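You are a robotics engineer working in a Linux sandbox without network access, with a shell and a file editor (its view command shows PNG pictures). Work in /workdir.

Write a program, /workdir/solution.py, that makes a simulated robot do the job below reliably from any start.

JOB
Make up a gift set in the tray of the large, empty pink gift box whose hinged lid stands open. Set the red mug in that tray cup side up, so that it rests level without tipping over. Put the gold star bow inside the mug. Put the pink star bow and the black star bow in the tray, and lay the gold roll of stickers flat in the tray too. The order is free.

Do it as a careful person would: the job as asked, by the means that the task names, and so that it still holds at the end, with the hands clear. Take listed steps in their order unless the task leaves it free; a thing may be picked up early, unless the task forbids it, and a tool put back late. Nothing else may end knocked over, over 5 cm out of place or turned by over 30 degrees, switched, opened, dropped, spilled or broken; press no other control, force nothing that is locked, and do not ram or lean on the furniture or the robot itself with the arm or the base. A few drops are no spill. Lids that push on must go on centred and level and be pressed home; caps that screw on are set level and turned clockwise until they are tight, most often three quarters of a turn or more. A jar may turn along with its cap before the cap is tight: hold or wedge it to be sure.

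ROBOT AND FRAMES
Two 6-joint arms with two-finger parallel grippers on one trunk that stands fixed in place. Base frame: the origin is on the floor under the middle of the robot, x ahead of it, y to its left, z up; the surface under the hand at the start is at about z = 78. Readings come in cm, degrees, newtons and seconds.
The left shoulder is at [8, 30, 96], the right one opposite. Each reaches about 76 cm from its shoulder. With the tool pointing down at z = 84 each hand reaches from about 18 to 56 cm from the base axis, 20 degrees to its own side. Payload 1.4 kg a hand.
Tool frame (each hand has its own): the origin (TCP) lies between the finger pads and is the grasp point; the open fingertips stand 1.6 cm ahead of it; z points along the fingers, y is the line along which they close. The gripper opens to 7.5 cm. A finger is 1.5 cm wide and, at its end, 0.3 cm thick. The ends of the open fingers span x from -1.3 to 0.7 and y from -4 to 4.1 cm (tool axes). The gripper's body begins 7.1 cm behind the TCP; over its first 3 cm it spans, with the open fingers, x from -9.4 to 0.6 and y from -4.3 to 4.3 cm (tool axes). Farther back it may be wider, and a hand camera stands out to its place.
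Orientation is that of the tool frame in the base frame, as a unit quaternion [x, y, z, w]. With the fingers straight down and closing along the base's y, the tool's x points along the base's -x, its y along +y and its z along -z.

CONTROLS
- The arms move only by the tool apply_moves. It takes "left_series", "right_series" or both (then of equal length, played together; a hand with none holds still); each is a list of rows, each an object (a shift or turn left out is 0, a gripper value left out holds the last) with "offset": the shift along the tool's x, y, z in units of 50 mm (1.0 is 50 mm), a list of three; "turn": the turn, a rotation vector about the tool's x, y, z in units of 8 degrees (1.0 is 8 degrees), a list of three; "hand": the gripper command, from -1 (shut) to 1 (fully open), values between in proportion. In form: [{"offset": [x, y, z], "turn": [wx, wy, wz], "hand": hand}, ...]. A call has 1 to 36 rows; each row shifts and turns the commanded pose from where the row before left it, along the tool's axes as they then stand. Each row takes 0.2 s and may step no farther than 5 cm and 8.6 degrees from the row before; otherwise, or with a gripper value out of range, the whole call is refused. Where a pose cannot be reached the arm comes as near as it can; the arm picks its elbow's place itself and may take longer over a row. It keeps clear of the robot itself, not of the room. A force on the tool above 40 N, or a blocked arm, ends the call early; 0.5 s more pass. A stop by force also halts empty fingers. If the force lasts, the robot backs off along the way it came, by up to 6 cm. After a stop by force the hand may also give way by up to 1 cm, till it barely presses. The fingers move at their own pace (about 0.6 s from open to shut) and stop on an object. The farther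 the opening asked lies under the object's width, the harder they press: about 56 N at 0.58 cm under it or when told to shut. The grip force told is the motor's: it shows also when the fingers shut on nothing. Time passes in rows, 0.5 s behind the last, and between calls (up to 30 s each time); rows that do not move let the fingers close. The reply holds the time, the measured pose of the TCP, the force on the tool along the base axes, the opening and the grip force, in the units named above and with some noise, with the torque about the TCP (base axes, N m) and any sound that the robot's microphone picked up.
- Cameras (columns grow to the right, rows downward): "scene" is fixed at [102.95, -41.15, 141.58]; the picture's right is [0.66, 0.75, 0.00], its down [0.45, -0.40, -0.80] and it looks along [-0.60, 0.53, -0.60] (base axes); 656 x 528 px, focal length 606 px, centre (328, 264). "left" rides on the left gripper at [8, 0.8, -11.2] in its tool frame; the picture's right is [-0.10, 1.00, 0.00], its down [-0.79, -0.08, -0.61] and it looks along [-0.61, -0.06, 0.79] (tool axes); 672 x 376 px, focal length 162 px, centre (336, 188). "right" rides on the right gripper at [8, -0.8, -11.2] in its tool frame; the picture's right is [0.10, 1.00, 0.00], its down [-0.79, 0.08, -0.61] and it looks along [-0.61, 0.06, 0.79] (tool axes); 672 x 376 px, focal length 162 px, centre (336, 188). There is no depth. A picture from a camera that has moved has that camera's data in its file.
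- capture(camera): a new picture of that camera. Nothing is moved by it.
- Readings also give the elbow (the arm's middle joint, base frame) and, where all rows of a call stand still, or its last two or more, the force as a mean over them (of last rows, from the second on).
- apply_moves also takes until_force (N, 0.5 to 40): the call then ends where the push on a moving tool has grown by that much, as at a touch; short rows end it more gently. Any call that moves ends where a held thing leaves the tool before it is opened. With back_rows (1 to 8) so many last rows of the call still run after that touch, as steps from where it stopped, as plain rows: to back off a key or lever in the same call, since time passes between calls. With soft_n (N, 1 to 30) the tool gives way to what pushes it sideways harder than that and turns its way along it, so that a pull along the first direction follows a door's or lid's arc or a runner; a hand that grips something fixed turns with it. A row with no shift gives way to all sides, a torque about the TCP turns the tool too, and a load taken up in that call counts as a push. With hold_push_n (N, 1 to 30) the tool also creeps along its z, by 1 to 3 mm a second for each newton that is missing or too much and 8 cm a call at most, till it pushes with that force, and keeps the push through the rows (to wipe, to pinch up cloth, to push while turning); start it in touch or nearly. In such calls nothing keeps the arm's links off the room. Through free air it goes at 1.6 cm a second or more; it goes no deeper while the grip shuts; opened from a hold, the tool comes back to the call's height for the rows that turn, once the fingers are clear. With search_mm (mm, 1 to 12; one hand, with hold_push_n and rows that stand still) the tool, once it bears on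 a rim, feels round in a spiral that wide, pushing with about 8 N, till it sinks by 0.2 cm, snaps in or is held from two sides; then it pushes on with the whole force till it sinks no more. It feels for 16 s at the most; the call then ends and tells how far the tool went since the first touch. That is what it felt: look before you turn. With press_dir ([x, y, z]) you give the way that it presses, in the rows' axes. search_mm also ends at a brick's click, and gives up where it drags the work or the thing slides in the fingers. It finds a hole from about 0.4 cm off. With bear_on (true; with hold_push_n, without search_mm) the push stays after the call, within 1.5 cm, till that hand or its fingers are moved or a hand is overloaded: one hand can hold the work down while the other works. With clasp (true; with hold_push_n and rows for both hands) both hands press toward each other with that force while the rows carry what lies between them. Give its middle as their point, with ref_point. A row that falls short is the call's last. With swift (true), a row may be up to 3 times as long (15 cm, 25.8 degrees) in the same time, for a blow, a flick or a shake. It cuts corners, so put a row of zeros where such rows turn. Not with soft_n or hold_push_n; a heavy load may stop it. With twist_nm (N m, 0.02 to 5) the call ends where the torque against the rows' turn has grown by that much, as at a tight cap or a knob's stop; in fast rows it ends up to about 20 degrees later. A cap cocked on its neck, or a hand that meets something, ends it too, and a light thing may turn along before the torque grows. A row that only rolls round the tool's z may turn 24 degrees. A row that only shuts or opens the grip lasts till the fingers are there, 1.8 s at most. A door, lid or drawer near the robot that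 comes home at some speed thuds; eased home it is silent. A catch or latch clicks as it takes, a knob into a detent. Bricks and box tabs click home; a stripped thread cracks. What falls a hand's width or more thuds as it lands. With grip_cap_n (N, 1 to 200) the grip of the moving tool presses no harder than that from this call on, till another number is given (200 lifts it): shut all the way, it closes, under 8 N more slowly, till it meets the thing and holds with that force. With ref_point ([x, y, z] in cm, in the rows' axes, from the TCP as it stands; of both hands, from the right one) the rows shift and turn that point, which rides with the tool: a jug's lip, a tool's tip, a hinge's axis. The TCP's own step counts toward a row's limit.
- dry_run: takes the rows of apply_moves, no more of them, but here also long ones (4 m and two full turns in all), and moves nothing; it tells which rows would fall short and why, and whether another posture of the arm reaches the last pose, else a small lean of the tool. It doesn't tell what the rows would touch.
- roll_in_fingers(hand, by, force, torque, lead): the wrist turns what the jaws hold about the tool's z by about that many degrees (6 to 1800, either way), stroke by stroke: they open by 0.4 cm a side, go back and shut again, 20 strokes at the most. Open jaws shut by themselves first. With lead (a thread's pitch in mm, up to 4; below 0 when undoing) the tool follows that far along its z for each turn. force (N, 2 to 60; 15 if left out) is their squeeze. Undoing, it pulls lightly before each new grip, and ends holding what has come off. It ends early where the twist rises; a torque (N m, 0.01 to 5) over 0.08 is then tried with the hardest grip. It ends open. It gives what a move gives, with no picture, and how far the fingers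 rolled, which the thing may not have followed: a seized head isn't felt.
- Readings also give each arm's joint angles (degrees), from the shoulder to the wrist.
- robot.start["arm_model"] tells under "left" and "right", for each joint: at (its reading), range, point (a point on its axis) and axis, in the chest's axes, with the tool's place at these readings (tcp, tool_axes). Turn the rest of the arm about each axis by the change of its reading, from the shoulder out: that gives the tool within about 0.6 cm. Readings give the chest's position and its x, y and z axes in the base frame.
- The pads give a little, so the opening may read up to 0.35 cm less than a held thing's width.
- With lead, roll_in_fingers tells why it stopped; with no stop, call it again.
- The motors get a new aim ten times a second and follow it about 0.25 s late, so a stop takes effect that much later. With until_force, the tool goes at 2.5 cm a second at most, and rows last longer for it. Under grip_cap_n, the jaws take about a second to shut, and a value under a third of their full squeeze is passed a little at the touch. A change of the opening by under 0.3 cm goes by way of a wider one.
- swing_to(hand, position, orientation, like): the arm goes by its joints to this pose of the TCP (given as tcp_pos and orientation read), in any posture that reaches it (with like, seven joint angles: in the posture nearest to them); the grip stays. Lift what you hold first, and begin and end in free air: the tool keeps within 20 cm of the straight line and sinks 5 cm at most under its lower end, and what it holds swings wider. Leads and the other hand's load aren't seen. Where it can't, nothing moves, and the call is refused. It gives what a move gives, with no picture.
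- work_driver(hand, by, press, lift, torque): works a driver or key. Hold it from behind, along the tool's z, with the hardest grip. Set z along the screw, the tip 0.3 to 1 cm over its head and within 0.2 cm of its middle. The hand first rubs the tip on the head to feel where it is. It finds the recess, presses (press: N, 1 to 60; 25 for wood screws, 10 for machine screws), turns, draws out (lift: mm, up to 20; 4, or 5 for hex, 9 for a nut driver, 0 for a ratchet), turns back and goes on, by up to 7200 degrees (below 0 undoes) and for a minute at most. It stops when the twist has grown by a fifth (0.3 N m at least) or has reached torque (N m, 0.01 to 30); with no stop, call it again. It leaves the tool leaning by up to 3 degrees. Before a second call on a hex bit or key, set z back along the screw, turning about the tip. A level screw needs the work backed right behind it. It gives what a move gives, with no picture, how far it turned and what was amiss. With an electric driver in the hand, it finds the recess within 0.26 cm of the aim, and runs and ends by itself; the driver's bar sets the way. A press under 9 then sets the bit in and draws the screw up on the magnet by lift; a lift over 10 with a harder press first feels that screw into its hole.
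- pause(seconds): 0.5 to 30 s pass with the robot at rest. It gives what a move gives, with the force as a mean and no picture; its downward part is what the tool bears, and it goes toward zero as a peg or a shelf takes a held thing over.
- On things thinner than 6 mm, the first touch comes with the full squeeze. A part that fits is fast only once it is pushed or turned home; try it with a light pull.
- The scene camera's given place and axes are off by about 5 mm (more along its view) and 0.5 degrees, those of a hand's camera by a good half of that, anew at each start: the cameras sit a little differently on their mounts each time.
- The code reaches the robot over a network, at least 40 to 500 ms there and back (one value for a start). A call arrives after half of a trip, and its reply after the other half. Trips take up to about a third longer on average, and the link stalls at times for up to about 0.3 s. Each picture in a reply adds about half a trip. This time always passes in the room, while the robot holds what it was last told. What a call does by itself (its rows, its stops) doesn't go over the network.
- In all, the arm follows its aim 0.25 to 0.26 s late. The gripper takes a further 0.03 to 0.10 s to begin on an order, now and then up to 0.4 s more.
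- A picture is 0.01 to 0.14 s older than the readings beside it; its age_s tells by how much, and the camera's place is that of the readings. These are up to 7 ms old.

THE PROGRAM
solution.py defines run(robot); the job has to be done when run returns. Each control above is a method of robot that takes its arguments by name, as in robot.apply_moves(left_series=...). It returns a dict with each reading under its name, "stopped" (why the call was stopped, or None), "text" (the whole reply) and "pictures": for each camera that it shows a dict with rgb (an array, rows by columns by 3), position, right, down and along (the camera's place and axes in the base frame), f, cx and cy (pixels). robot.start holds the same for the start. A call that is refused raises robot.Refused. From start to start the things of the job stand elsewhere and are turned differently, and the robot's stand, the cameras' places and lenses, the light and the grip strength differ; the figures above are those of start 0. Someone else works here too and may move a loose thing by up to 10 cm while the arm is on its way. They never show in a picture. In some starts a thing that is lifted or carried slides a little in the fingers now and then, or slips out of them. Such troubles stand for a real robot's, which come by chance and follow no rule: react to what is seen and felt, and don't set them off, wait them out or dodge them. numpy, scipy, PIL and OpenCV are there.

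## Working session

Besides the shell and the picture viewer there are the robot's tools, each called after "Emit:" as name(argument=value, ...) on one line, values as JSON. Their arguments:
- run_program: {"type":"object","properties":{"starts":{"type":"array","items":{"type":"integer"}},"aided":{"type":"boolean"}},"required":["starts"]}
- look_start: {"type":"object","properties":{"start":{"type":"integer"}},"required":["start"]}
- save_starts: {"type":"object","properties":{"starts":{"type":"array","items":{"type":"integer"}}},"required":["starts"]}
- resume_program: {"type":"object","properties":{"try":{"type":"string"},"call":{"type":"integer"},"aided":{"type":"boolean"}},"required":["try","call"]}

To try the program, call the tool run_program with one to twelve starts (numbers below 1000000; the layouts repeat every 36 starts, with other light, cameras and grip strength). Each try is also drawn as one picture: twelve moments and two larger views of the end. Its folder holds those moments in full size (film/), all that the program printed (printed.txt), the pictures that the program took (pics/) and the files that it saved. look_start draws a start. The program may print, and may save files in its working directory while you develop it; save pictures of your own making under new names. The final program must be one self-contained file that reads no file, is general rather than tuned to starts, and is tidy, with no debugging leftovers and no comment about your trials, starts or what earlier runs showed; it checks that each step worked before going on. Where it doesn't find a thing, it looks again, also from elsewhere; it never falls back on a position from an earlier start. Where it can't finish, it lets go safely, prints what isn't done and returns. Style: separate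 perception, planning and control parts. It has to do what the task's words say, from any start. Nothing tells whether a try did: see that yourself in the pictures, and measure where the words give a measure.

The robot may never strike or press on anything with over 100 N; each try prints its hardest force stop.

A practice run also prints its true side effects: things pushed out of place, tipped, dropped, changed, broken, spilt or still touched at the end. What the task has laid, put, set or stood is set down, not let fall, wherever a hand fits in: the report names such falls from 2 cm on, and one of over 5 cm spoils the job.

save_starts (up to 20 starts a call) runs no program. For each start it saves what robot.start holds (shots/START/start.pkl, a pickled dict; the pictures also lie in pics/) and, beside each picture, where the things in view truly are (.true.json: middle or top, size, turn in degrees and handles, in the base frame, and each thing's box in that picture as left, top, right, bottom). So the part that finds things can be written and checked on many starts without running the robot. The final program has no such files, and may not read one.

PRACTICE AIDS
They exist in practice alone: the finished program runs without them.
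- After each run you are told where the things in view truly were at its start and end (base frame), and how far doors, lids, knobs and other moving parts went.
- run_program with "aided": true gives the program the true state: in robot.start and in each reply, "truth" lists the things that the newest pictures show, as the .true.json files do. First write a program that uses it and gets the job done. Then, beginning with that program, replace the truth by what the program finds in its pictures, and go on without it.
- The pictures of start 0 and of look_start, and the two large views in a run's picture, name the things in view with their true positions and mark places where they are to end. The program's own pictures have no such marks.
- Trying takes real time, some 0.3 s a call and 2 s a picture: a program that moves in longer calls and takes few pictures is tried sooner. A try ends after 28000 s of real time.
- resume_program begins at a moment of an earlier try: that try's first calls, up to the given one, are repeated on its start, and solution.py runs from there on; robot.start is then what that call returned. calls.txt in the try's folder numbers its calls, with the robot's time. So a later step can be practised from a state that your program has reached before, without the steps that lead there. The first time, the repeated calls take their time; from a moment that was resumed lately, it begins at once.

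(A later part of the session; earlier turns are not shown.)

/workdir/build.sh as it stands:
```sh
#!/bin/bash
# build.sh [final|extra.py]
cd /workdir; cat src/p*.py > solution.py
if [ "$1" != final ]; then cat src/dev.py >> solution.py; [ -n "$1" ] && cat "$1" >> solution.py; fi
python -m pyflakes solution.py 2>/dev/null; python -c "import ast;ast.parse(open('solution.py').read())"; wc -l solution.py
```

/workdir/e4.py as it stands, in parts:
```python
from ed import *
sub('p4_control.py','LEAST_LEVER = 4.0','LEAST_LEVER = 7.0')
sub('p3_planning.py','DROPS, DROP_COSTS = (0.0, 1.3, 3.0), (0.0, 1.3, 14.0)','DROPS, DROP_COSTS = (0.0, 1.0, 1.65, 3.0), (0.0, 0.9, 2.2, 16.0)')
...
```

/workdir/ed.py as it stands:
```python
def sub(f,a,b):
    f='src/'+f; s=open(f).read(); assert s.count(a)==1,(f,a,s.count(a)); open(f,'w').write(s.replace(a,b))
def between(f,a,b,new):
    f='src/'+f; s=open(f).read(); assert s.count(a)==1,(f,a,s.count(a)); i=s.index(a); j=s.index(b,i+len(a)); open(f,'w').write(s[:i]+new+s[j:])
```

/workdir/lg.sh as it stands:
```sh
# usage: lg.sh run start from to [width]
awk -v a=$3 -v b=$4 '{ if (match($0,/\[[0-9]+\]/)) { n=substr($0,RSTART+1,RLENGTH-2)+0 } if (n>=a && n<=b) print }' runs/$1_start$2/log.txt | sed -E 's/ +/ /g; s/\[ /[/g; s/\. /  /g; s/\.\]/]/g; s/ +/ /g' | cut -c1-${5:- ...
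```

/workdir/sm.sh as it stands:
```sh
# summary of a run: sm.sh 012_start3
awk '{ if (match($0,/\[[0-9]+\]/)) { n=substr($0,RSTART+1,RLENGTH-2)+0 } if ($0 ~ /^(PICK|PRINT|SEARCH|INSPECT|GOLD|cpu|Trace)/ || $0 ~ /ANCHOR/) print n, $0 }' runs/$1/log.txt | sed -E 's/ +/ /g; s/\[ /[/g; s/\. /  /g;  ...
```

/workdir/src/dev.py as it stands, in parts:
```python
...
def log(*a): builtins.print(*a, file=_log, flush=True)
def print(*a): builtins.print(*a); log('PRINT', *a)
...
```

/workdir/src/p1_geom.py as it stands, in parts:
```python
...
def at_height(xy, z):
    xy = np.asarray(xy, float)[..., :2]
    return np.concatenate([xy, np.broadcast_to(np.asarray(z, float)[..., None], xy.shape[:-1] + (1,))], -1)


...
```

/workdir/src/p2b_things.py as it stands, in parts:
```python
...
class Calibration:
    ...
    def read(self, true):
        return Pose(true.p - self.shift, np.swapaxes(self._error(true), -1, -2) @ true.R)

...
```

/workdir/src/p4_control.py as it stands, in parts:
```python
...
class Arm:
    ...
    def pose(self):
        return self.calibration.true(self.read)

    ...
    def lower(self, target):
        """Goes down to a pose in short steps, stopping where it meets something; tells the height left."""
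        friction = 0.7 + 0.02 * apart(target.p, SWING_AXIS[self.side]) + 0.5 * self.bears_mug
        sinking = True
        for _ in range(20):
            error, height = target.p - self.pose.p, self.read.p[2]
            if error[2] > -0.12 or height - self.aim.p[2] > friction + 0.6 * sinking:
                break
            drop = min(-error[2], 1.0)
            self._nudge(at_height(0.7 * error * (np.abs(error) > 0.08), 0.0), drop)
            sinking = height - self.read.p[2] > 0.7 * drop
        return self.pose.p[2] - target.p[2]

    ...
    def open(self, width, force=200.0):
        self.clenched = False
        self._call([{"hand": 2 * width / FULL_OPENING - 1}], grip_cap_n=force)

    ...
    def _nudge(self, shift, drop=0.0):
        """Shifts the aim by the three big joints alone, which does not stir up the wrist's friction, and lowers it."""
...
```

```bash
cd /workdir && n=$(grep -n "met something" runs/044_start534/log.txt | head -1 | cut -d: -f1); sed -n "$((n-16)),$((n+5))p" runs/044_start534/log.txt | cut -c1-200; ./sm.sh 044_start543 | uniq -f1;  ./sm.sh 044_start561 | uniq -f1; grep -n "DROPS\b.*=\|DROP_COSTS.*=" -B1 -A1 src/p3_planning.py | head; sed -n 260,400p src/p3_planning.py
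```

```text
  [211] t340.5 r rows 8 at [53.17 12.02 89.9 ] [21. 64. -3.] lag [-0.11 -0.17 -0.5 ] [-0.1  0.2 -0.4  1.6  0.4  0.5] F [ 2.  2. -5.] w 0.55 g 51.0 
  [212] t341.8 r rows 2 at [54.01 12.59 93.69] [21. 64. -2.] lag [-0.12 -0.33 -0.31] [-0.2 -0.3  0.3  1.   0.5  0.4] F [ 2.  3. -6.] w 0.55 g 51.6 
SET tray [72.44 -1.96 78.3 ]
LOOK [213] right True twist [ 6.2  0.5 -2.7] shift [ 2.51 -0.21 -2.73] grip [ 8.57 -3.7   4.9 ] up [-0.02  0.01  1.  ] | gold r[ 74.5 -11.5] pink s[ 74.2 -24.9] black [ 71.8 -19.1] h3
     truth mug[55.2  9.  88.5]tilt3<tool [ 4.4 -3.7  2.5]> star[ 75.5 -25.1  79.2] star[ 70.8 -19.1  79.2] seal[ 73.9 -11.6  79.8]
  [214] t351.1 r rows 36 at [ 69.05   0.45 101.16] [40. 61.  3.] lag [-0.58 -0.03  4.19] [  0.2   2.  -14.4  13.8  -0.6  -1.3] F [ 4.  3. -1.] w 0.55 g 51.2 
  [215] t354.3 r rows 11 at [69.23  0.41 96.34] [39. 60.  3.] lag [-0.4  -0.07 -0.63] [ 0.1  0.8 -2.   3.6 -0.3 -1.2] F [11.  5. -1.] w 0.55 g 51.4 
LOOK [217] right True twist [ 6.2  0.2 -3. ] shift [ 1.64  0.37 -2.76] grip [ 8.57 -3.7   4.9 ] up [0.05 0.   1.  ] | gold r[ 74.5 -11.5] pink s[ 74.2 -24.9] black [ 71.8 -19.1] h3
     truth mug[70.8 -1.7 91.2]tilt5<tool [ 4.3 -3.9  2.5]> star[ 75.5 -25.1  79.2] star[ 70.8 -19.1  79.2] seal[ 73.9 -11.6  79.8]
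  [218] t357.8 r rows 3 at [69.08  0.52 98.68] [41. 63.  2.] lag [-0.55  0.05  1.71] [ 0.2 -1.9 -0.1  1.5 -0.4 -1.1] F [-11.  -5.  -6.] w 0.55 g 50.9 
  [219] t359.8 r rows 6 at [69.34  0.61 91.87] [41. 62.  2.] lag [-0.29  0.14  1.7 ] [ 0.3 -1.4 -1.6  3.1 -0.6 -1.2] F [2. 1. 0.] w 0.55 g 50.8 
  [220] t360.9 r rows 1 at [69.61  0.38 91.11] [40. 62.  2.] lag [-0.23  0.08  2.11] [ 0.2 -1.9 -1.   2.5 -0.3 -1. ] F [-7. -3. -1.] w 0.55 g 51.3 
  [221] t361.9 r rows 1 at [69.81  0.44 90.69] [41. 62.  2.] lag [-0.02  0.06  2.34] [ 0.1 -1.8 -1.2  2.  -0.3 -1. ] F [-9. -3. -3.] w 0.55 g 50.6 
  settled 2 err [-0.18  0.03 -0.52] rot 1.1
  [222] t363.0 r rows 1 at [70.01  0.52 90.18] [41. 63.  2.] lag [0.29 0.13 2.83] [ 0.  -1.6 -2.2  2.1 -0.2 -0.9] F [ 5.  1. -1.] w 0.55 g 51.1 
  lowered 1 err [-0.38 -0.05 -2.01] rot 0.8
PRINT Setback: the red mug met something on its way down
RECOVER ['red mug'] set()
  [223] t364.6 r rows 4 at [69.81  0.49 94.91] [40. 62.  3.] lag [-0.2  -0.03  0.91] [ 0.1 -0.2 -2.3  3.2 -0.2 -0.3] F [-7. -3. -5.] w 0.55 g 50.9 
SET table None
LOOK [224] right True twist [ 6. -0. -3.] shift [ 1.78  0.45 -2.72] grip [ 8.57 -3.7   4.9 ] up [ 0.02 -0.01  1.  ] | gold r[ 74.5 -11.5] pink s[ 74.2 -24.9] black [ 71.8 -19.1] h3
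     truth mug[72.6 -2.1 89.8]tilt3<tool [ 4.4 -3.9  2.5]> star[ 75.5 -25.1  79.2] star[ 70.8 -19.2  79.2] seal[ 73.9 -11.7  79.8]
0 SEARCH ['red mug'] set()
30 PICK gold star bow left [-32 45 0] rim 0 -> red mug [76 14.71 88 ] cost 2.5
63 GOLD True 8.4
66 PICK gold roll of stickers right [34 45 0] rim 0 -> tray [74.8 -13.04 79.3 ] cost 5.9
95 PICK pink star bow right [41 40 0] rim 0 -> tray [73.7 -25.13 78.3 ] cost 3.7
123 PICK black star bow right [60 40 -0] rim 0 -> tray [70.93 -19.34 79.95] cost 6.3
157 PICK red mug left [8 65 0] rim 1 -> table [39 9 78] cost 10.1
193 PICK red mug right [70 60 -0] rim -1 -> tray [71.28 -5.03 78.3 ] cost 4.0
231 INSPECT [] {'red mug'}
233 GOLD True 4.3
241 GOLD True 4.0
245 PRINT The gift set is made up.
245 cpu 57.47565326
6 PICK gold star bow left [32 35 -0] rim 0 -> red mug [66.08 21.03 88 ] cost 0.9
13 PRINT Setback: the gold star bow is not where it was
15 PICK gold star bow left [17 35 0] rim 0 -> red mug [66.08 21.03 88 ] cost 0.6
45 GOLD True 2.4
49 PICK gold roll of stickers right [10 45 0] rim 0 -> tray [74.18 -13.76 79.95] cost 7.3
79 PICK pink star bow right [40 45 0] rim 0 -> tray [73.16 -25.86 79.3 ] cost 5.1
108 PICK black star bow right [56 35 0] rim 0 -> tray [68.84 -21.47 81.3 ] cost 20.0
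136 PICK red mug left [11 45 0] rim 1 -> table [36 9 78] cost 7.6
167 PICK red mug right [53 60 0] rim -1 -> tray [69.08 -7.17 78.3 ] cost 5.2
200 INSPECT [] set()
202 GOLD True 4.0
208 PRINT The gift set is made up.
208 cpu 52.747324856000006
31-# Heights over the tray's floor at which a small thing may be let go where the hand cannot get lower, and their costs.
32:DROPS, DROP_COSTS = (0.0, 1.0, 1.65, 3.0), (0.0, 0.9, 2.2, 16.0)
33-
--
296-        far = from_shoulders(spots) > 57.0
297:        return np.vstack([spots] + [spots[far] + drop * UP for drop in DROPS[1:] if name != MUG])
298-    spots = at_height(grid(np.arange(24.0, 66.0, 3.0), np.arange(-51.0, 52.0, 3.0)), TABLE_Z)
            from_pinch = np.abs(wrap(handles[..., None] - 90.0 * rim_sides(name))).min(1)
            self.holding += np.where(from_pinch < 50.0, np.inf, 0.0)[:, None] if goal == TABLE else 0.0

    def turn_of(self, degrees):
        return np.rint(np.asarray(degrees) * len(RIM) / 360.0).astype(int) % len(self.turns)

    def to_hand(self, standing):
        """The least costs of being held, given those of standing here."""
        turns = (self.turns + self.yaws[..., None]) % len(self.turns)
        ways = np.take_along_axis((standing + self.standing)[:, None], turns, 2)
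        return (ways[..., None, None] + self.cost[:, :, None]).min((0, 1))

    def from_hand(self, held):
        """The least costs of standing here, given those of being held."""
        ways = held[(self.turns - self.yaws[..., None]) % len(self.turns)]
        return (ways + self.cost[:, :, None]).min((1, 3, 4)) + self.standing

    def hand_spheres(self, spot):
        """The room that the hand takes at these spots, in its best pose there."""
        yaw, tilt, rim = np.unravel_index(self.cost[spot].reshape(len(spot), -1).argmin(1), self.cost.shape[1:])
        feet, spheres = self.spots[spot], gripper_spheres(HANDLING[self.name].release)
        poses = grasp_pose(self.name, feet, option_axes(self.side, feet, yaw, tilt), rim_sides(self.name)[rim])
        return np.dstack([poses.outward(spheres[:, :3]), np.tile(spheres[:, 3], (len(spot), 1))])


# ---- Choosing moves ------------------------------------------------------------------

def goal_spots(world, name, goal):
    """Places for a thing's foot: over the mug's mouth, on the tray's floor or on bare table."""
    radius = KINDS[name].radius
    if goal == MUG:
        return world.things[MUG].outward(UP * (KINDS[MUG].height + 0.5))[None]
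    if goal == TRAY:
        limits = BOX_HALF - BOX_WALL - radius - 0.9
        spots = grid(*(np.linspace(-limit, limit, int(limit / 0.7) + 1) for limit in limits))
        spots = world.box.outward(at_height(spots, TRAY_FLOOR))
        far = from_shoulders(spots) > 57.0
        return np.vstack([spots] + [spots[far] + drop * UP for drop in DROPS[1:] if name != MUG])
    spots = at_height(grid(np.arange(24.0, 66.0, 3.0), np.arange(-51.0, 52.0, 3.0)), TABLE_Z)
    size = 2 * int((radius + 2.0) / CELL) + 1
    near = cv2.dilate(world.clutter, cv2.getStructuringElement(cv2.MORPH_ELLIPSE, (size, size)))
    free = (world.clutter_at(spots, near) < 0.3) & world.surely_table(spots) & ~world.in_tray(spots)
    return spots[free & (room(world, spots + UP, (name,)) > radius + 2.0)]


class Routes:
    """The best ways of bringing a thing to each spot where it may end.

    A way is one move, or more with stops on the table, where the hand or the grip changes.
    """

    def __init__(self, world, calibrations, name, stop_cost):
        self.name, self.thing = name, world.things[name]
        self.goal = MUG if name == GOLD_BOW else TRAY
        spots, stops = goal_spots(world, name, self.goal), goal_spots(world, name, TABLE)
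        self.picks = [Places(world, calibration, name, self.thing.p[None]) for calibration in calibrations]
        self.ends = [Places(world, calibration, name, spots, self.goal) for calibration in calibrations]
        start = only(self.picks[0].standing.shape, 0, self.picks[0].turn_of(bearing(self.thing.R[:, 0])))
        held = [slanted(name, pick.to_hand(start)) for pick in self.picks]
        totals = [self._arrive(self.ends, held).min(-1)]
        if len(stops) and totals[0].min() > 0.5 + stop_cost:
            self.halts = [Places(world, calibration, name, stops, TABLE) for calibration in calibrations]
            self.first_stop = self._arrive(self.halts, held).min(0)
            for _ in range(2):
                standing = self._arrive(self.halts, held).min(0) + stop_cost
                held = [slanted(name, halt.to_hand(standing) + halt.holding) for halt in self.halts]
                totals.append(self._arrive(self.ends, held).min(-1))
        totals = np.vstack(totals)
        order = np.argsort(totals.min(0))[:300]
        self.index = order[np.isfinite(totals.min(0)[order])]
        self.spots, self.costs = spots[self.index], totals.min(0)[self.index]
        self.stops, self.hands = np.divmod(totals.argmin(0)[self.index], len(calibrations))

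    @staticmethod
    def _arrive(places, held):
        return np.array([place.from_hand(costs) for place, costs in zip(places, held)])

    def hand_spheres(self):
        return np.array([end.hand_spheres(self.index) for end in self.ends])[self.hands, np.arange(len(self.index))]

    def first_move(self, choice):
        """The move that begins the way to one of the spots."""
        name, goal, places = self.name, self.goal, self.ends
        ahead = only(places[0].standing.shape, self.index[choice])
        for _ in range(self.stops[choice]):
            held = [slanted(name, place.to_hand(ahead)) + halt.holding for place, halt in zip(places, self.halts)]
            goal, places, ahead = TABLE, self.halts, self._arrive(self.halts, held).min(0)
        if goal == TABLE:
            ahead = only(ahead.shape, *np.unravel_index((self.first_stop + ahead).argmin(), ahead.shape))
        spot, facing = np.unravel_index(ahead.argmin(), ahead.shape)
        now = self.picks[0].turn_of(bearing(self.thing.R[:, 0]))
        costs = np.array([pick.cost[0] + slanted(name, place.to_hand(ahead))[(now - pick.yaws[0]) % len(pick.turns)]
                          for pick, place in zip(self.picks, places)])
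        hand, yaw, tilt, rim = np.unravel_index(costs.argmin(), costs.shape)
        side = self.picks[hand].side
        return Move(name, side, option_axes(side, self.thing.p, yaw, tilt), rim_sides(name)[rim], goal,
                    Pose(places[hand].spots[spot], turn(2, bearing(RIM[facing]))), self.costs[choice])


def share_tray(routes):
    """Gives each thing, in the order of their coming, a spot of its own; returns the move for the first."""
    chosen, totals = np.zeros((1, 0), int), np.zeros(1)
    for count, route in enumerate(routes):
        hands = route.hand_spheres()
        cost = totals[:, None] + route.costs + 0.05 * route.costs ** 2
        for k, other in enumerate(routes[:count]):
            kind, taken = KINDS[other.name], np.unique(chosen[:, k])
            crowding = np.zeros((len(other.spots), len(route.spots)))
            for index, foot in zip(taken, other.spots[taken]):
                between = apart(foot, route.spots) - KINDS[route.name].radius - kind.radius - 0.5
                beside = post_distance(hands[..., :3], foot, kind.radius, TABLE_Z + TRAY_FLOOR + kind.height)
                crowding[index] = gap_cost(np.minimum(between, (beside - hands[..., 3]).min(1) - 0.3))
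            cost += np.minimum(crowding, 60.0)[chosen[:, k]]
        best = np.argsort(cost, axis=None)[:20000]
        earlier, spot = np.unravel_index(best, cost.shape)
        chosen, totals = np.column_stack([chosen[earlier], spot]), cost.ravel()[best]
    return routes[0].first_move(chosen[0, 0])


def hemmed_in(world, calibrations, name):
    """Whether a thing would be much easier to take with the others gone."""
    foot, opening = world.things[name].p[None], HANDLING[name].approach
    now, alone = (min(rate_poses(world, calibration, name, foot, opening, ignore).min() for calibration in calibrations)
                  for ignore in ((name,), (*KINDS, "handle") if name != MUG else tuple(KINDS)))
    return now > alone + 2.0


def plan_move(world, calibrations):
    """The next move, with the things taken in their order as far as they can be moved well; or None."""
    names, routes = [name for name in world.undone() if name in world.things], []
    for name in sorted(names, key=lambda name: hemmed_in(world, calibrations, name)):
        if name == GOLD_BOW and (routes or MUG not in world.things):
            continue
        route = Routes(world, calibrations, name, STOP_COST * 3 ** world.stops_made[name])
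        if len(route.spots) and name == GOLD_BOW:
            return route.first_move(0)
        if len(route.spots):
            routes.append(route)
    return share_tray(routes) if routes else None
```

```bash
cd /workdir && cat > t_lag.py <<'E'
import glob,re,numpy as np
rows=[]
for f in sorted(glob.glob('runs/03[5-9]_*/log.txt')+glob.glob('runs/04[04]_*/log.txt')):
    L=open(f).read().split('\n'); name=None; phase=None
    for i,l in enumerate(L):
        m=re.match(r'PICK (.*?) (left|right)',l)
        if m: name,side=m.groups(); phase='pick'
        if l.startswith('SET'): phase='set'
        m=re.match(r'  lowered (\d+) err \[(.*?)\]',l)
        if m:
            n=int(m[1]); err=float(m[2].split()[2]); calls=[]
            k=i-1
            while len(calls)<n+1 and k>0:
                c=re.match(r'  \[(\d+)\] t\S+ ([lr]) rows \d+ at \[(.*?)\] .*? lag \[(.*?)\]',L[k])
                if c: calls.insert(0,(np.array(c[3].split(),float),float(c[4].split()[2])))
                k-=1
            p=calls[-1][0]; r=np.hypot(p[0]-8,p[1]-(30 if side=='left' else -30)); mug=name=='red mug' and phase=='set'
            thr=0.7+0.02*r+0.5*mug
            rows.append((max(c[1] for c in calls)-thr,r,mug,err,[round(c[1],1) for c in calls],f[5:18],name,phase))
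rows.sort(key=lambda r:-r[0])
print(len(rows))
for r in rows[:28]: print('%.2f r%.0f mug%d err %.2f'%r[:4],*r[4:])
E
python3 t_lag.py; grep -n "BOX_HALF =\|BOX_HEIGHT\|BOX_WALL" src/p0_head.py
```

```text
821
0.42 r46 mug0 err -0.48 [0.2, 0.8, 0.8, 1.0, 1.6, 2.0] 035_start343/ black star bow pick
0.34 r62 mug1 err -0.31 [1.1, 1.7, 1.8, 2.1, 2.5, 2.8] 038_start438/ red mug set
0.31 r64 mug1 err -0.72 [1.5, 1.5, 2.1, 2.8] 038_start434/ red mug set
0.31 r58 mug0 err -0.26 [0.8, 0.8, 0.9, 1.3, 1.6, 1.9, 2.2] 038_start433/ pink star bow set
0.30 r68 mug1 err -0.43 [1.6, 1.6, 1.5, 2.0, 2.4, 2.9] 044_start606/ red mug set
0.30 r62 mug1 err -0.42 [1.3, 1.7, 1.8, 2.3, 2.7] 040_start482/ red mug set
0.29 r56 mug0 err -0.29 [0.8, 0.8, 1.3, 1.8, 2.1] 035_start328/ pink star bow set
0.28 r65 mug1 err -0.44 [1.6, 1.8, 1.9, 2.3, 2.8] 040_start497/ red mug set
0.27 r66 mug0 err -0.44 [1.0, 1.1, 1.2, 1.4, 1.8, 2.3] 035_start354/ red mug pick
0.26 r64 mug1 err -0.22 [1.2, 1.9, 1.8, 2.0, 2.3, 2.5, 2.8] 035_start333/ red mug set
0.26 r63 mug1 err -0.31 [1.5, 1.6, 1.7, 2.0, 2.4, 2.7] 036_start406/ red mug set
0.26 r39 mug0 err -0.40 [0.4, 0.4, 0.4, 0.9, 1.3, 1.7] 044_start557/ black star bow pick
0.25 r59 mug0 err -0.23 [0.5, 0.9, 0.9, 1.1, 1.4, 1.7, 1.9, 2.1] 038_start434/ pink star bow set
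0.25 r69 mug1 err -2.01 [2.3, 2.8] 044_start534/ red mug set
0.24 r65 mug1 err -0.33 [0.9, 1.0, 1.6, 2.0, 2.4, 2.7] 038_start430/ red mug set
0.23 r65 mug1 err -0.27 [1.6, 1.7, 1.8, 2.0, 2.2, 2.5, 2.7] 040_start489/ red mug set
0.22 r28 mug0 err -0.34 [0.3, 0.4, 0.6, 1.1, 1.5] 036_start404/ black star bow set
0.22 r64 mug1 err -0.29 [0.9, 1.3, 1.6, 1.9, 2.1, 2.4, 2.7] 040_start477/ red mug set
0.21 r53 mug0 err -0.28 [0.4, 0.9, 0.8, 1.1, 1.4, 1.7, 2.0] 044_start559/ black star bow pick
0.20 r63 mug1 err -0.46 [1.0, 1.4, 1.6, 2.2, 2.7] 038_start431/ red mug set
0.20 r45 mug0 err -0.44 [0.3, 0.6, 0.9, 1.4, 1.8] 035_start328/ gold roll of stickers set
0.20 r65 mug1 err -0.33 [1.1, 1.5, 2.0, 2.4, 2.7] 035_start345/ red mug set
0.20 r57 mug0 err -0.23 [0.5, 0.8, 0.8, 1.1, 1.3, 1.6, 1.8, 2.0] 035_start327/ black star bow pick
0.19 r66 mug1 err -0.20 [1.6, 1.7, 1.8, 2.1, 2.3, 2.5, 2.7] 044_start579/ red mug set
0.19 r64 mug1 err -0.23 [1.1, 1.9, 1.6, 1.9, 2.2, 2.4, 2.7] 044_start549/ red mug set
0.19 r61 mug1 err -0.16 [1.4, 1.6, 1.7, 1.9, 2.1, 2.2, 2.4, 2.6] 036_start401/ red mug set
0.18 r40 mug1 err -0.38 [0.8, 0.7, 1.0, 1.4, 1.8, 2.2] 044_start543/ red mug set
0.17 r53 mug0 err -0.27 [0.3, 0.9, 0.7, 1.0, 1.4, 1.7, 1.9] 036_start397/ black star bow set
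20:BOX_HALF = np.array([12.58, 17.27])
21:BOX_FOOT, BOX_HEIGHT = 0.15, 7.0
22:BOX_WALL = 0.27
```

```bash
cd /workdir && python3 - <<'E'
from ed import sub
sub('p4_control.py','''        sinking = True
        for _ in range(20):
            error, height = target.p - self.pose.p, self.read.p[2]
            if error[2] > -0.12 or height - self.aim.p[2] > friction + 0.6 * sinking:
                break
            drop = min(-error[2], 1.0)
            self._nudge(at_height(0.7 * error * (np.abs(error) > 0.08), 0.0), drop)
            sinking = height - self.read.p[2] > 0.7 * drop
''','''        most_lag = max(friction, self.read.p[2] - self.aim.p[2] + 1.1)
        for _ in range(20):
            error = target.p - self.pose.p
            if error[2] > -0.12 or self.read.p[2] - self.aim.p[2] > most_lag:
                break
            self._nudge(at_height(0.7 * error * (np.abs(error) > 0.08), 0.0), min(-error[2], 1.0))
''')
E
./build.sh; ./lg.sh 044 561 60 80 200 | grep -v "^ truth"; ./lg.sh 044 561 77 79 200 | grep truth; ./sm.sh 044_start557 | uniq -f1
```

```text
2255 solution.py
 [60] t100.5 r rows 1 at [44.52 -23.51 80.84] [10 45 0] lag [0.19 -0.09 0.43] [-0.2 -0.6 -0.2 0.5 0 0.3] F [0 -0 3] w 7.51 g 0.0 
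 [61] t101.4 r rows 1 at [44.59 -23.48 80.45] [10 45 0] lag [0.26 -0.06 0.48] [-0.1 -0.6 -0.4 0.7 0 0.2] F [-1 -1 2] w 7.51 g 0.0 
 lowered 4 err [-0.07 0.04 -0.05] rot 0.5
 [62] t102.7 r rows 1 at [44.6 -23.44 80.46] [10 45 0] lag [0.27 -0.02 0.49] [-0.1 -0.7 -0.3 0.5 0.1 0.2] F [-0 -0 0] w 6.28 g 30.4 
 [63] t103.6 r rows 1 at [44.6 -23.45 80.45] [10 45 0] lag [0.27 -0.03 0.48] [-0.1 -0.6 -0.3 0.5 0.1 0.2] F [-1 -1 2] w 6.28 g 30.1 
 [64] t105.1 r rows 4 at [44.11 -23.59 83.12] [10 44 0] lag [-0.49 -0.14 -0.73] [-0.2 0.8 0.3 0.4 0.4 0.1] F [-2 -1 -3] w 6.28 g 30.5 
 [65] t106.8 r rows 5 at [44.21 -23.41 93.14] [10 44 0] lag [-0.3 -0.1 -0.86] [-0.2 0.9 0.4 0.1 0.5 0.2] F [-1 -1 -4] w 6.28 g 30.2 
SET tray [74.18 -13.76 79.95]
 [66] t112.0 r rows 18 at [70.45 -14.88 91.49] [13 59 -0] lag [-0.24 -0.31 -0.01] [-0.2 -0.3 -0 1.1 -0.1 0 ] F [0 -0 -0] w 6.28 g 30.6 
LOOK [68] right True twist [-3.6 -1.1 0.6] shift [-1.24 0.38 1.22] grip [1.38 0 2.16] up [-0.24 -0.06 0.97] | red mu[66.9 20.6] black [34.3 11.5] pink s[53.4 10.4] h3
 [69] t115.3 r rows 2 at [68.78 -15.71 91.3 ] [12 54 0] lag [-0.28 0.19 -0.2 ] [0.2 0 -0 0.8 -0.2 -0.3] F [-6 -0 -2] w 6.28 g 30.3 
 [70] t118.5 r rows 12 at [71.55 -15.26 83.79] [12 54 0] lag [-0.4 0.05 0.12] [0.1 -0.5 0 1.5 -0.1 -0.3] F [-11 -2 1] w 6.28 g 30.0 
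 [71] t119.6 r rows 2 at [71.94 -15.24 83.45] [12 55 0] lag [-0.29 0.15 -0.17] [0.2 0.1 -0.3 1 -0.2 -0.3] F [-2 0 0] w 6.28 g 30.3 
 settled 1 err [0.01 -0.07 0.22] rot 0.4
 [72] t120.7 r rows 2 at [72.16 -15.24 83.38] [12 55 0] lag [-0.07 0.15 0.76] [0.1 -0.6 -0.6 1.2 0.1 -0.2] F [-3 0 2] w 6.28 g 30.4 
 [73] t121.9 r rows 2 at [72.07 -15.3 82.2 ] [12 55 0] lag [-0.05 0.08 0.59] [0.1 -0.7 -0 0.7 -0 -0.2] F [8 2 0] w 6.28 g 30.2 
 [74] t122.9 r rows 1 at [71.96 -15.3 81.7 ] [12 55 -0] lag [-0.11 0.07 0.63] [0.1 -1.2 1 0.1 -0.2 -0.2] F [7 1 -0] w 6.28 g 30.5 
 lowered 3 err [-0.01 -0.01 -0.03] rot 0.3
 [75] t124.0 r rows 1 at [71.97 -15.26 81.59] [12 55 0] lag [-0.1 0.11 0.52] [0.1 -1 0.9 -0 -0.3 -0.3] F [-4 -0 1] w 7.5 g 0.1 
 [76] t125.7 r rows 5 at [71.62 -15.28 83.43] [12 54 0] lag [-0.35 -0.02 -1.56] [-0 0.9 0.8 -0.5 0.2 0 ] F [1 0 -3] w 7.5 g 0.1 
 [77] t128.7 r rows 11 at [69.16 -15.81 93.19] [12 55 0] lag [0.1 0.09 -0.81] [0 0.5 0.8 -1.2 0 -0.2] F [-3 0 -2] w 7.5 g 0.1 
LOOK [78] right True twist [-3.4 -1 0.7] shift [-1.19 0.56 1.12] | red mu[66.9 20.6] black [34.3 11.5] pink s[53.4 10.4] gold r[72.7 -14.8] h3
LOOK [79] scene None | red mu[66.9 20.6] black [34.3 11.5] pink s[53.4 10.4] gold r[72.7 -14.8] h3
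PICK pink star bow right [40 45 0] rim 0 -> tray [73.16 -25.86 79.3 ] cost 5.1
 [80] t134.1 r rows 1 at [69.17 -15.65 93.11] [13 55 -0] lag [0.06 0.07 -0.79] [0.1 0.6 0.5 -0.8 -0.2 -0.3] F [4 1 -1] w 7.5 g 0.0 
 truth mug[66.5 20.7 82.7] star[66.9 20.6 79.6] star[53.3 10.6 78.9] star[34 11.4 78.9] seal[72.3 -14.9 79.8]
 truth mug[66.5 20.7 82.7] star[66.9 20.6 79.6] star[53.3 10.6 78.9] star[34 11.4 78.9] seal[72.3 -14.9 79.8]
6 PICK gold star bow left [-6 40 -0] rim 0 -> red mug [69 24.94 88 ] cost 1.1
40 GOLD True 2.4
43 PICK gold roll of stickers right [8 45 -0] rim 0 -> tray [71.58 -10.8 79.3 ] cost 4.6
70 PICK pink star bow right [39 40 0] rim 0 -> tray [73.27 -25.87 78.3 ] cost 3.7
101 PICK black star bow right [51 35 0] rim 0 -> tray [72.07 -18.69 79.3 ] cost 3.9
108 PRINT Setback: the black star bow is not where it was
110 PICK black star bow right [53 45 0] rim 0 -> tray [72.07 -18.69 79.3 ] cost 4.7
116 PRINT Setback: the black star bow needs another grasp
120 PICK black star bow left [-8 20 0] rim 0 -> table [48 6 78] cost 4.6
152 PICK black star bow right [40 35 -0] rim 0 -> tray [72.07 -18.69 79.3 ] cost 3.1
187 PICK red mug left [-4 50 0] rim -1 -> table [48 15 78] cost 8.4
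221 PICK red mug right [48 60 0] rim -1 -> tray [69.65 -1.39 78.3 ] cost 5.7
257 INSPECT [] set()
259 GOLD True 4.3
265 PRINT The gift set is made up.
265 cpu 63.311443351
```

```bash
cd /workdir && ls && wc -l src/*.py && ./build.sh && grep -n "most_lag" -B12 -A25 src/p4_control.py src/p5_job.py | head -150
```

```text
a_mug.py
allplan.sh
bowset.py
build.sh
cal0.pkl
cal1.pkl
calset.pkl
calset.py
crop.py
ctl.py
data.py
devlib.py
e1.py
e2.py
e3.py
e4.py
e5.py
e6.py
e7.py
ed.py
final_v1.py
flip.pkl
inmug.py
jumps.py
lastbows.py
layouts.txt
lg.sh
lifts.py
load.py
mkmugset.py
mont.py
mugres.pkl
mugs.py
mugset.pkl
named.pkl
ov.py
pics
pnp0.py
rej.txt
replay.py
runs
shots
slides.py
slides2.py
sm.sh
solution.py
src
src_bak10
src_bak11
src_bak3
src_bak4
src_bak5
src_bak6
src_bak7
src_bak8
src_bak9
st0.pkl
start0
t_1002.py
t_472.py
t_472b.py
t_472c.py
t_472d.py
t_a.py
t_beam.py
t_bows.py
t_box.py
t_c354.py
t_cal.py
t_cal2.py
t_cal3.py
t_crop.py
t_d.py
t_dims.py
t_err.py
t_false.py
t_fb.py
t_feat.py
t_flip.py
t_geo.py
t_held.py
t_held2.py
t_held3.py
t_l.py
t_lag.py
t_learn.py
t_like.py
t_map.py
t_maps.py
t_model.py
t_mount.py
t_mug.py
t_mug2.py
t_mug3.py
t_mug4.py
t_mug5.py
t_named.py
t_plan.py
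t_reach.py
t_rej.py
t_sing.py
t_sing2.py
t_size.py
t_size2.py
t_size3.py
t_size4.py
t_size5.py
t_slide.py
t_start.py
t_start2.py
t_trav.py
t_trav2.py
t_vp.py
t_wb.py
t_x.py
unused.py
v
x1.py
x_nocal.py
x_slip.py
x_trav.py
    88 src/dev.py
    47 src/p0_head.py
   235 src/p1_geom.py
   324 src/p2a_perception.py
   247 src/p2b_things.py
   280 src/p2c_world.py
   519 src/p3_planning.py
   182 src/p4_control.py
   333 src/p5_job.py
  2255 total
2255 solution.py
src/p4_control.py-69-
src/p4_control.py-70-    def settle(self, target, tolerance=0.15):
src/p4_control.py-71-        """Takes out what friction and sag leave between the hand and a pose close by."""
src/p4_control.py-72-        for _ in range(4):
src/p4_control.py-73-            error = target.p - self.pose.p
src/p4_control.py-74-            if length(error * (1.0, 1.0, 0.3)) < tolerance:
src/p4_control.py-75-                return
src/p4_control.py-76-            self._nudge(error * (1.0, 1.0, 0.7))
src/p4_control.py-77-
src/p4_control.py-78-    def lower(self, target):
src/p4_control.py-79-        """Goes down to a pose in short steps, stopping where it meets something; tells the height left."""
src/p4_control.py-80-        friction = 0.7 + 0.02 * apart(target.p, SWING_AXIS[self.side]) + 0.5 * self.bears_mug
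src/p4_control.py:81:        most_lag = max(friction, self.read.p[2] - self.aim.p[2] + 1.1)
src/p4_control.py-82-        for _ in range(20):
src/p4_control.py-83-            error = target.p - self.pose.p
src/p4_control.py:84:            if error[2] > -0.12 or self.read.p[2] - self.aim.p[2] > most_lag:
src/p4_control.py-85-                break
src/p4_control.py-86-            self._nudge(at_height(0.7 * error * (np.abs(error) > 0.08), 0.0), min(-error[2], 1.0))
src/p4_control.py-87-        return self.pose.p[2] - target.p[2]
src/p4_control.py-88-
src/p4_control.py-89-    def rest_mug(self):
src/p4_control.py-90-        """Stops bearing the mug's weight, so that the ground takes it."""
src/p4_control.py-91-        self.bears_mug = False
src/p4_control.py-92-        self._run([Pose(at_height(self.aim.p, self.read.p[2] - 0.6), self.aim.R)], FINE_PACE / 2)
src/p4_control.py-93-
src/p4_control.py-94-    def open(self, width, force=200.0):
src/p4_control.py-95-        self.clenched = False
src/p4_control.py-96-        self._call([{"hand": 2 * width / FULL_OPENING - 1}], grip_cap_n=force)
src/p4_control.py-97-
src/p4_control.py-98-    def shut(self, force):
src/p4_control.py-99-        self.clenched = True
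src/p4_control.py-100-        self._call([{"hand": -1.0}], grip_cap_n=force)
src/p4_control.py-101-        for _ in range(3):
src/p4_control.py-102-            before = self.opening
src/p4_control.py-103-            self._call([{}])
src/p4_control.py-104-            if abs(self.opening - before) < 0.08:
src/p4_control.py-105-                return
src/p4_control.py-106-
src/p4_control.py-107-    def _nudge(self, shift, drop=0.0):
src/p4_control.py-108-        """Shifts the aim by the three big joints alone, which does not stir up the wrist's friction, and lowers it."""
src/p4_control.py-109-        joints = inverse_kinematics(self.side, self.aim)[0]
```

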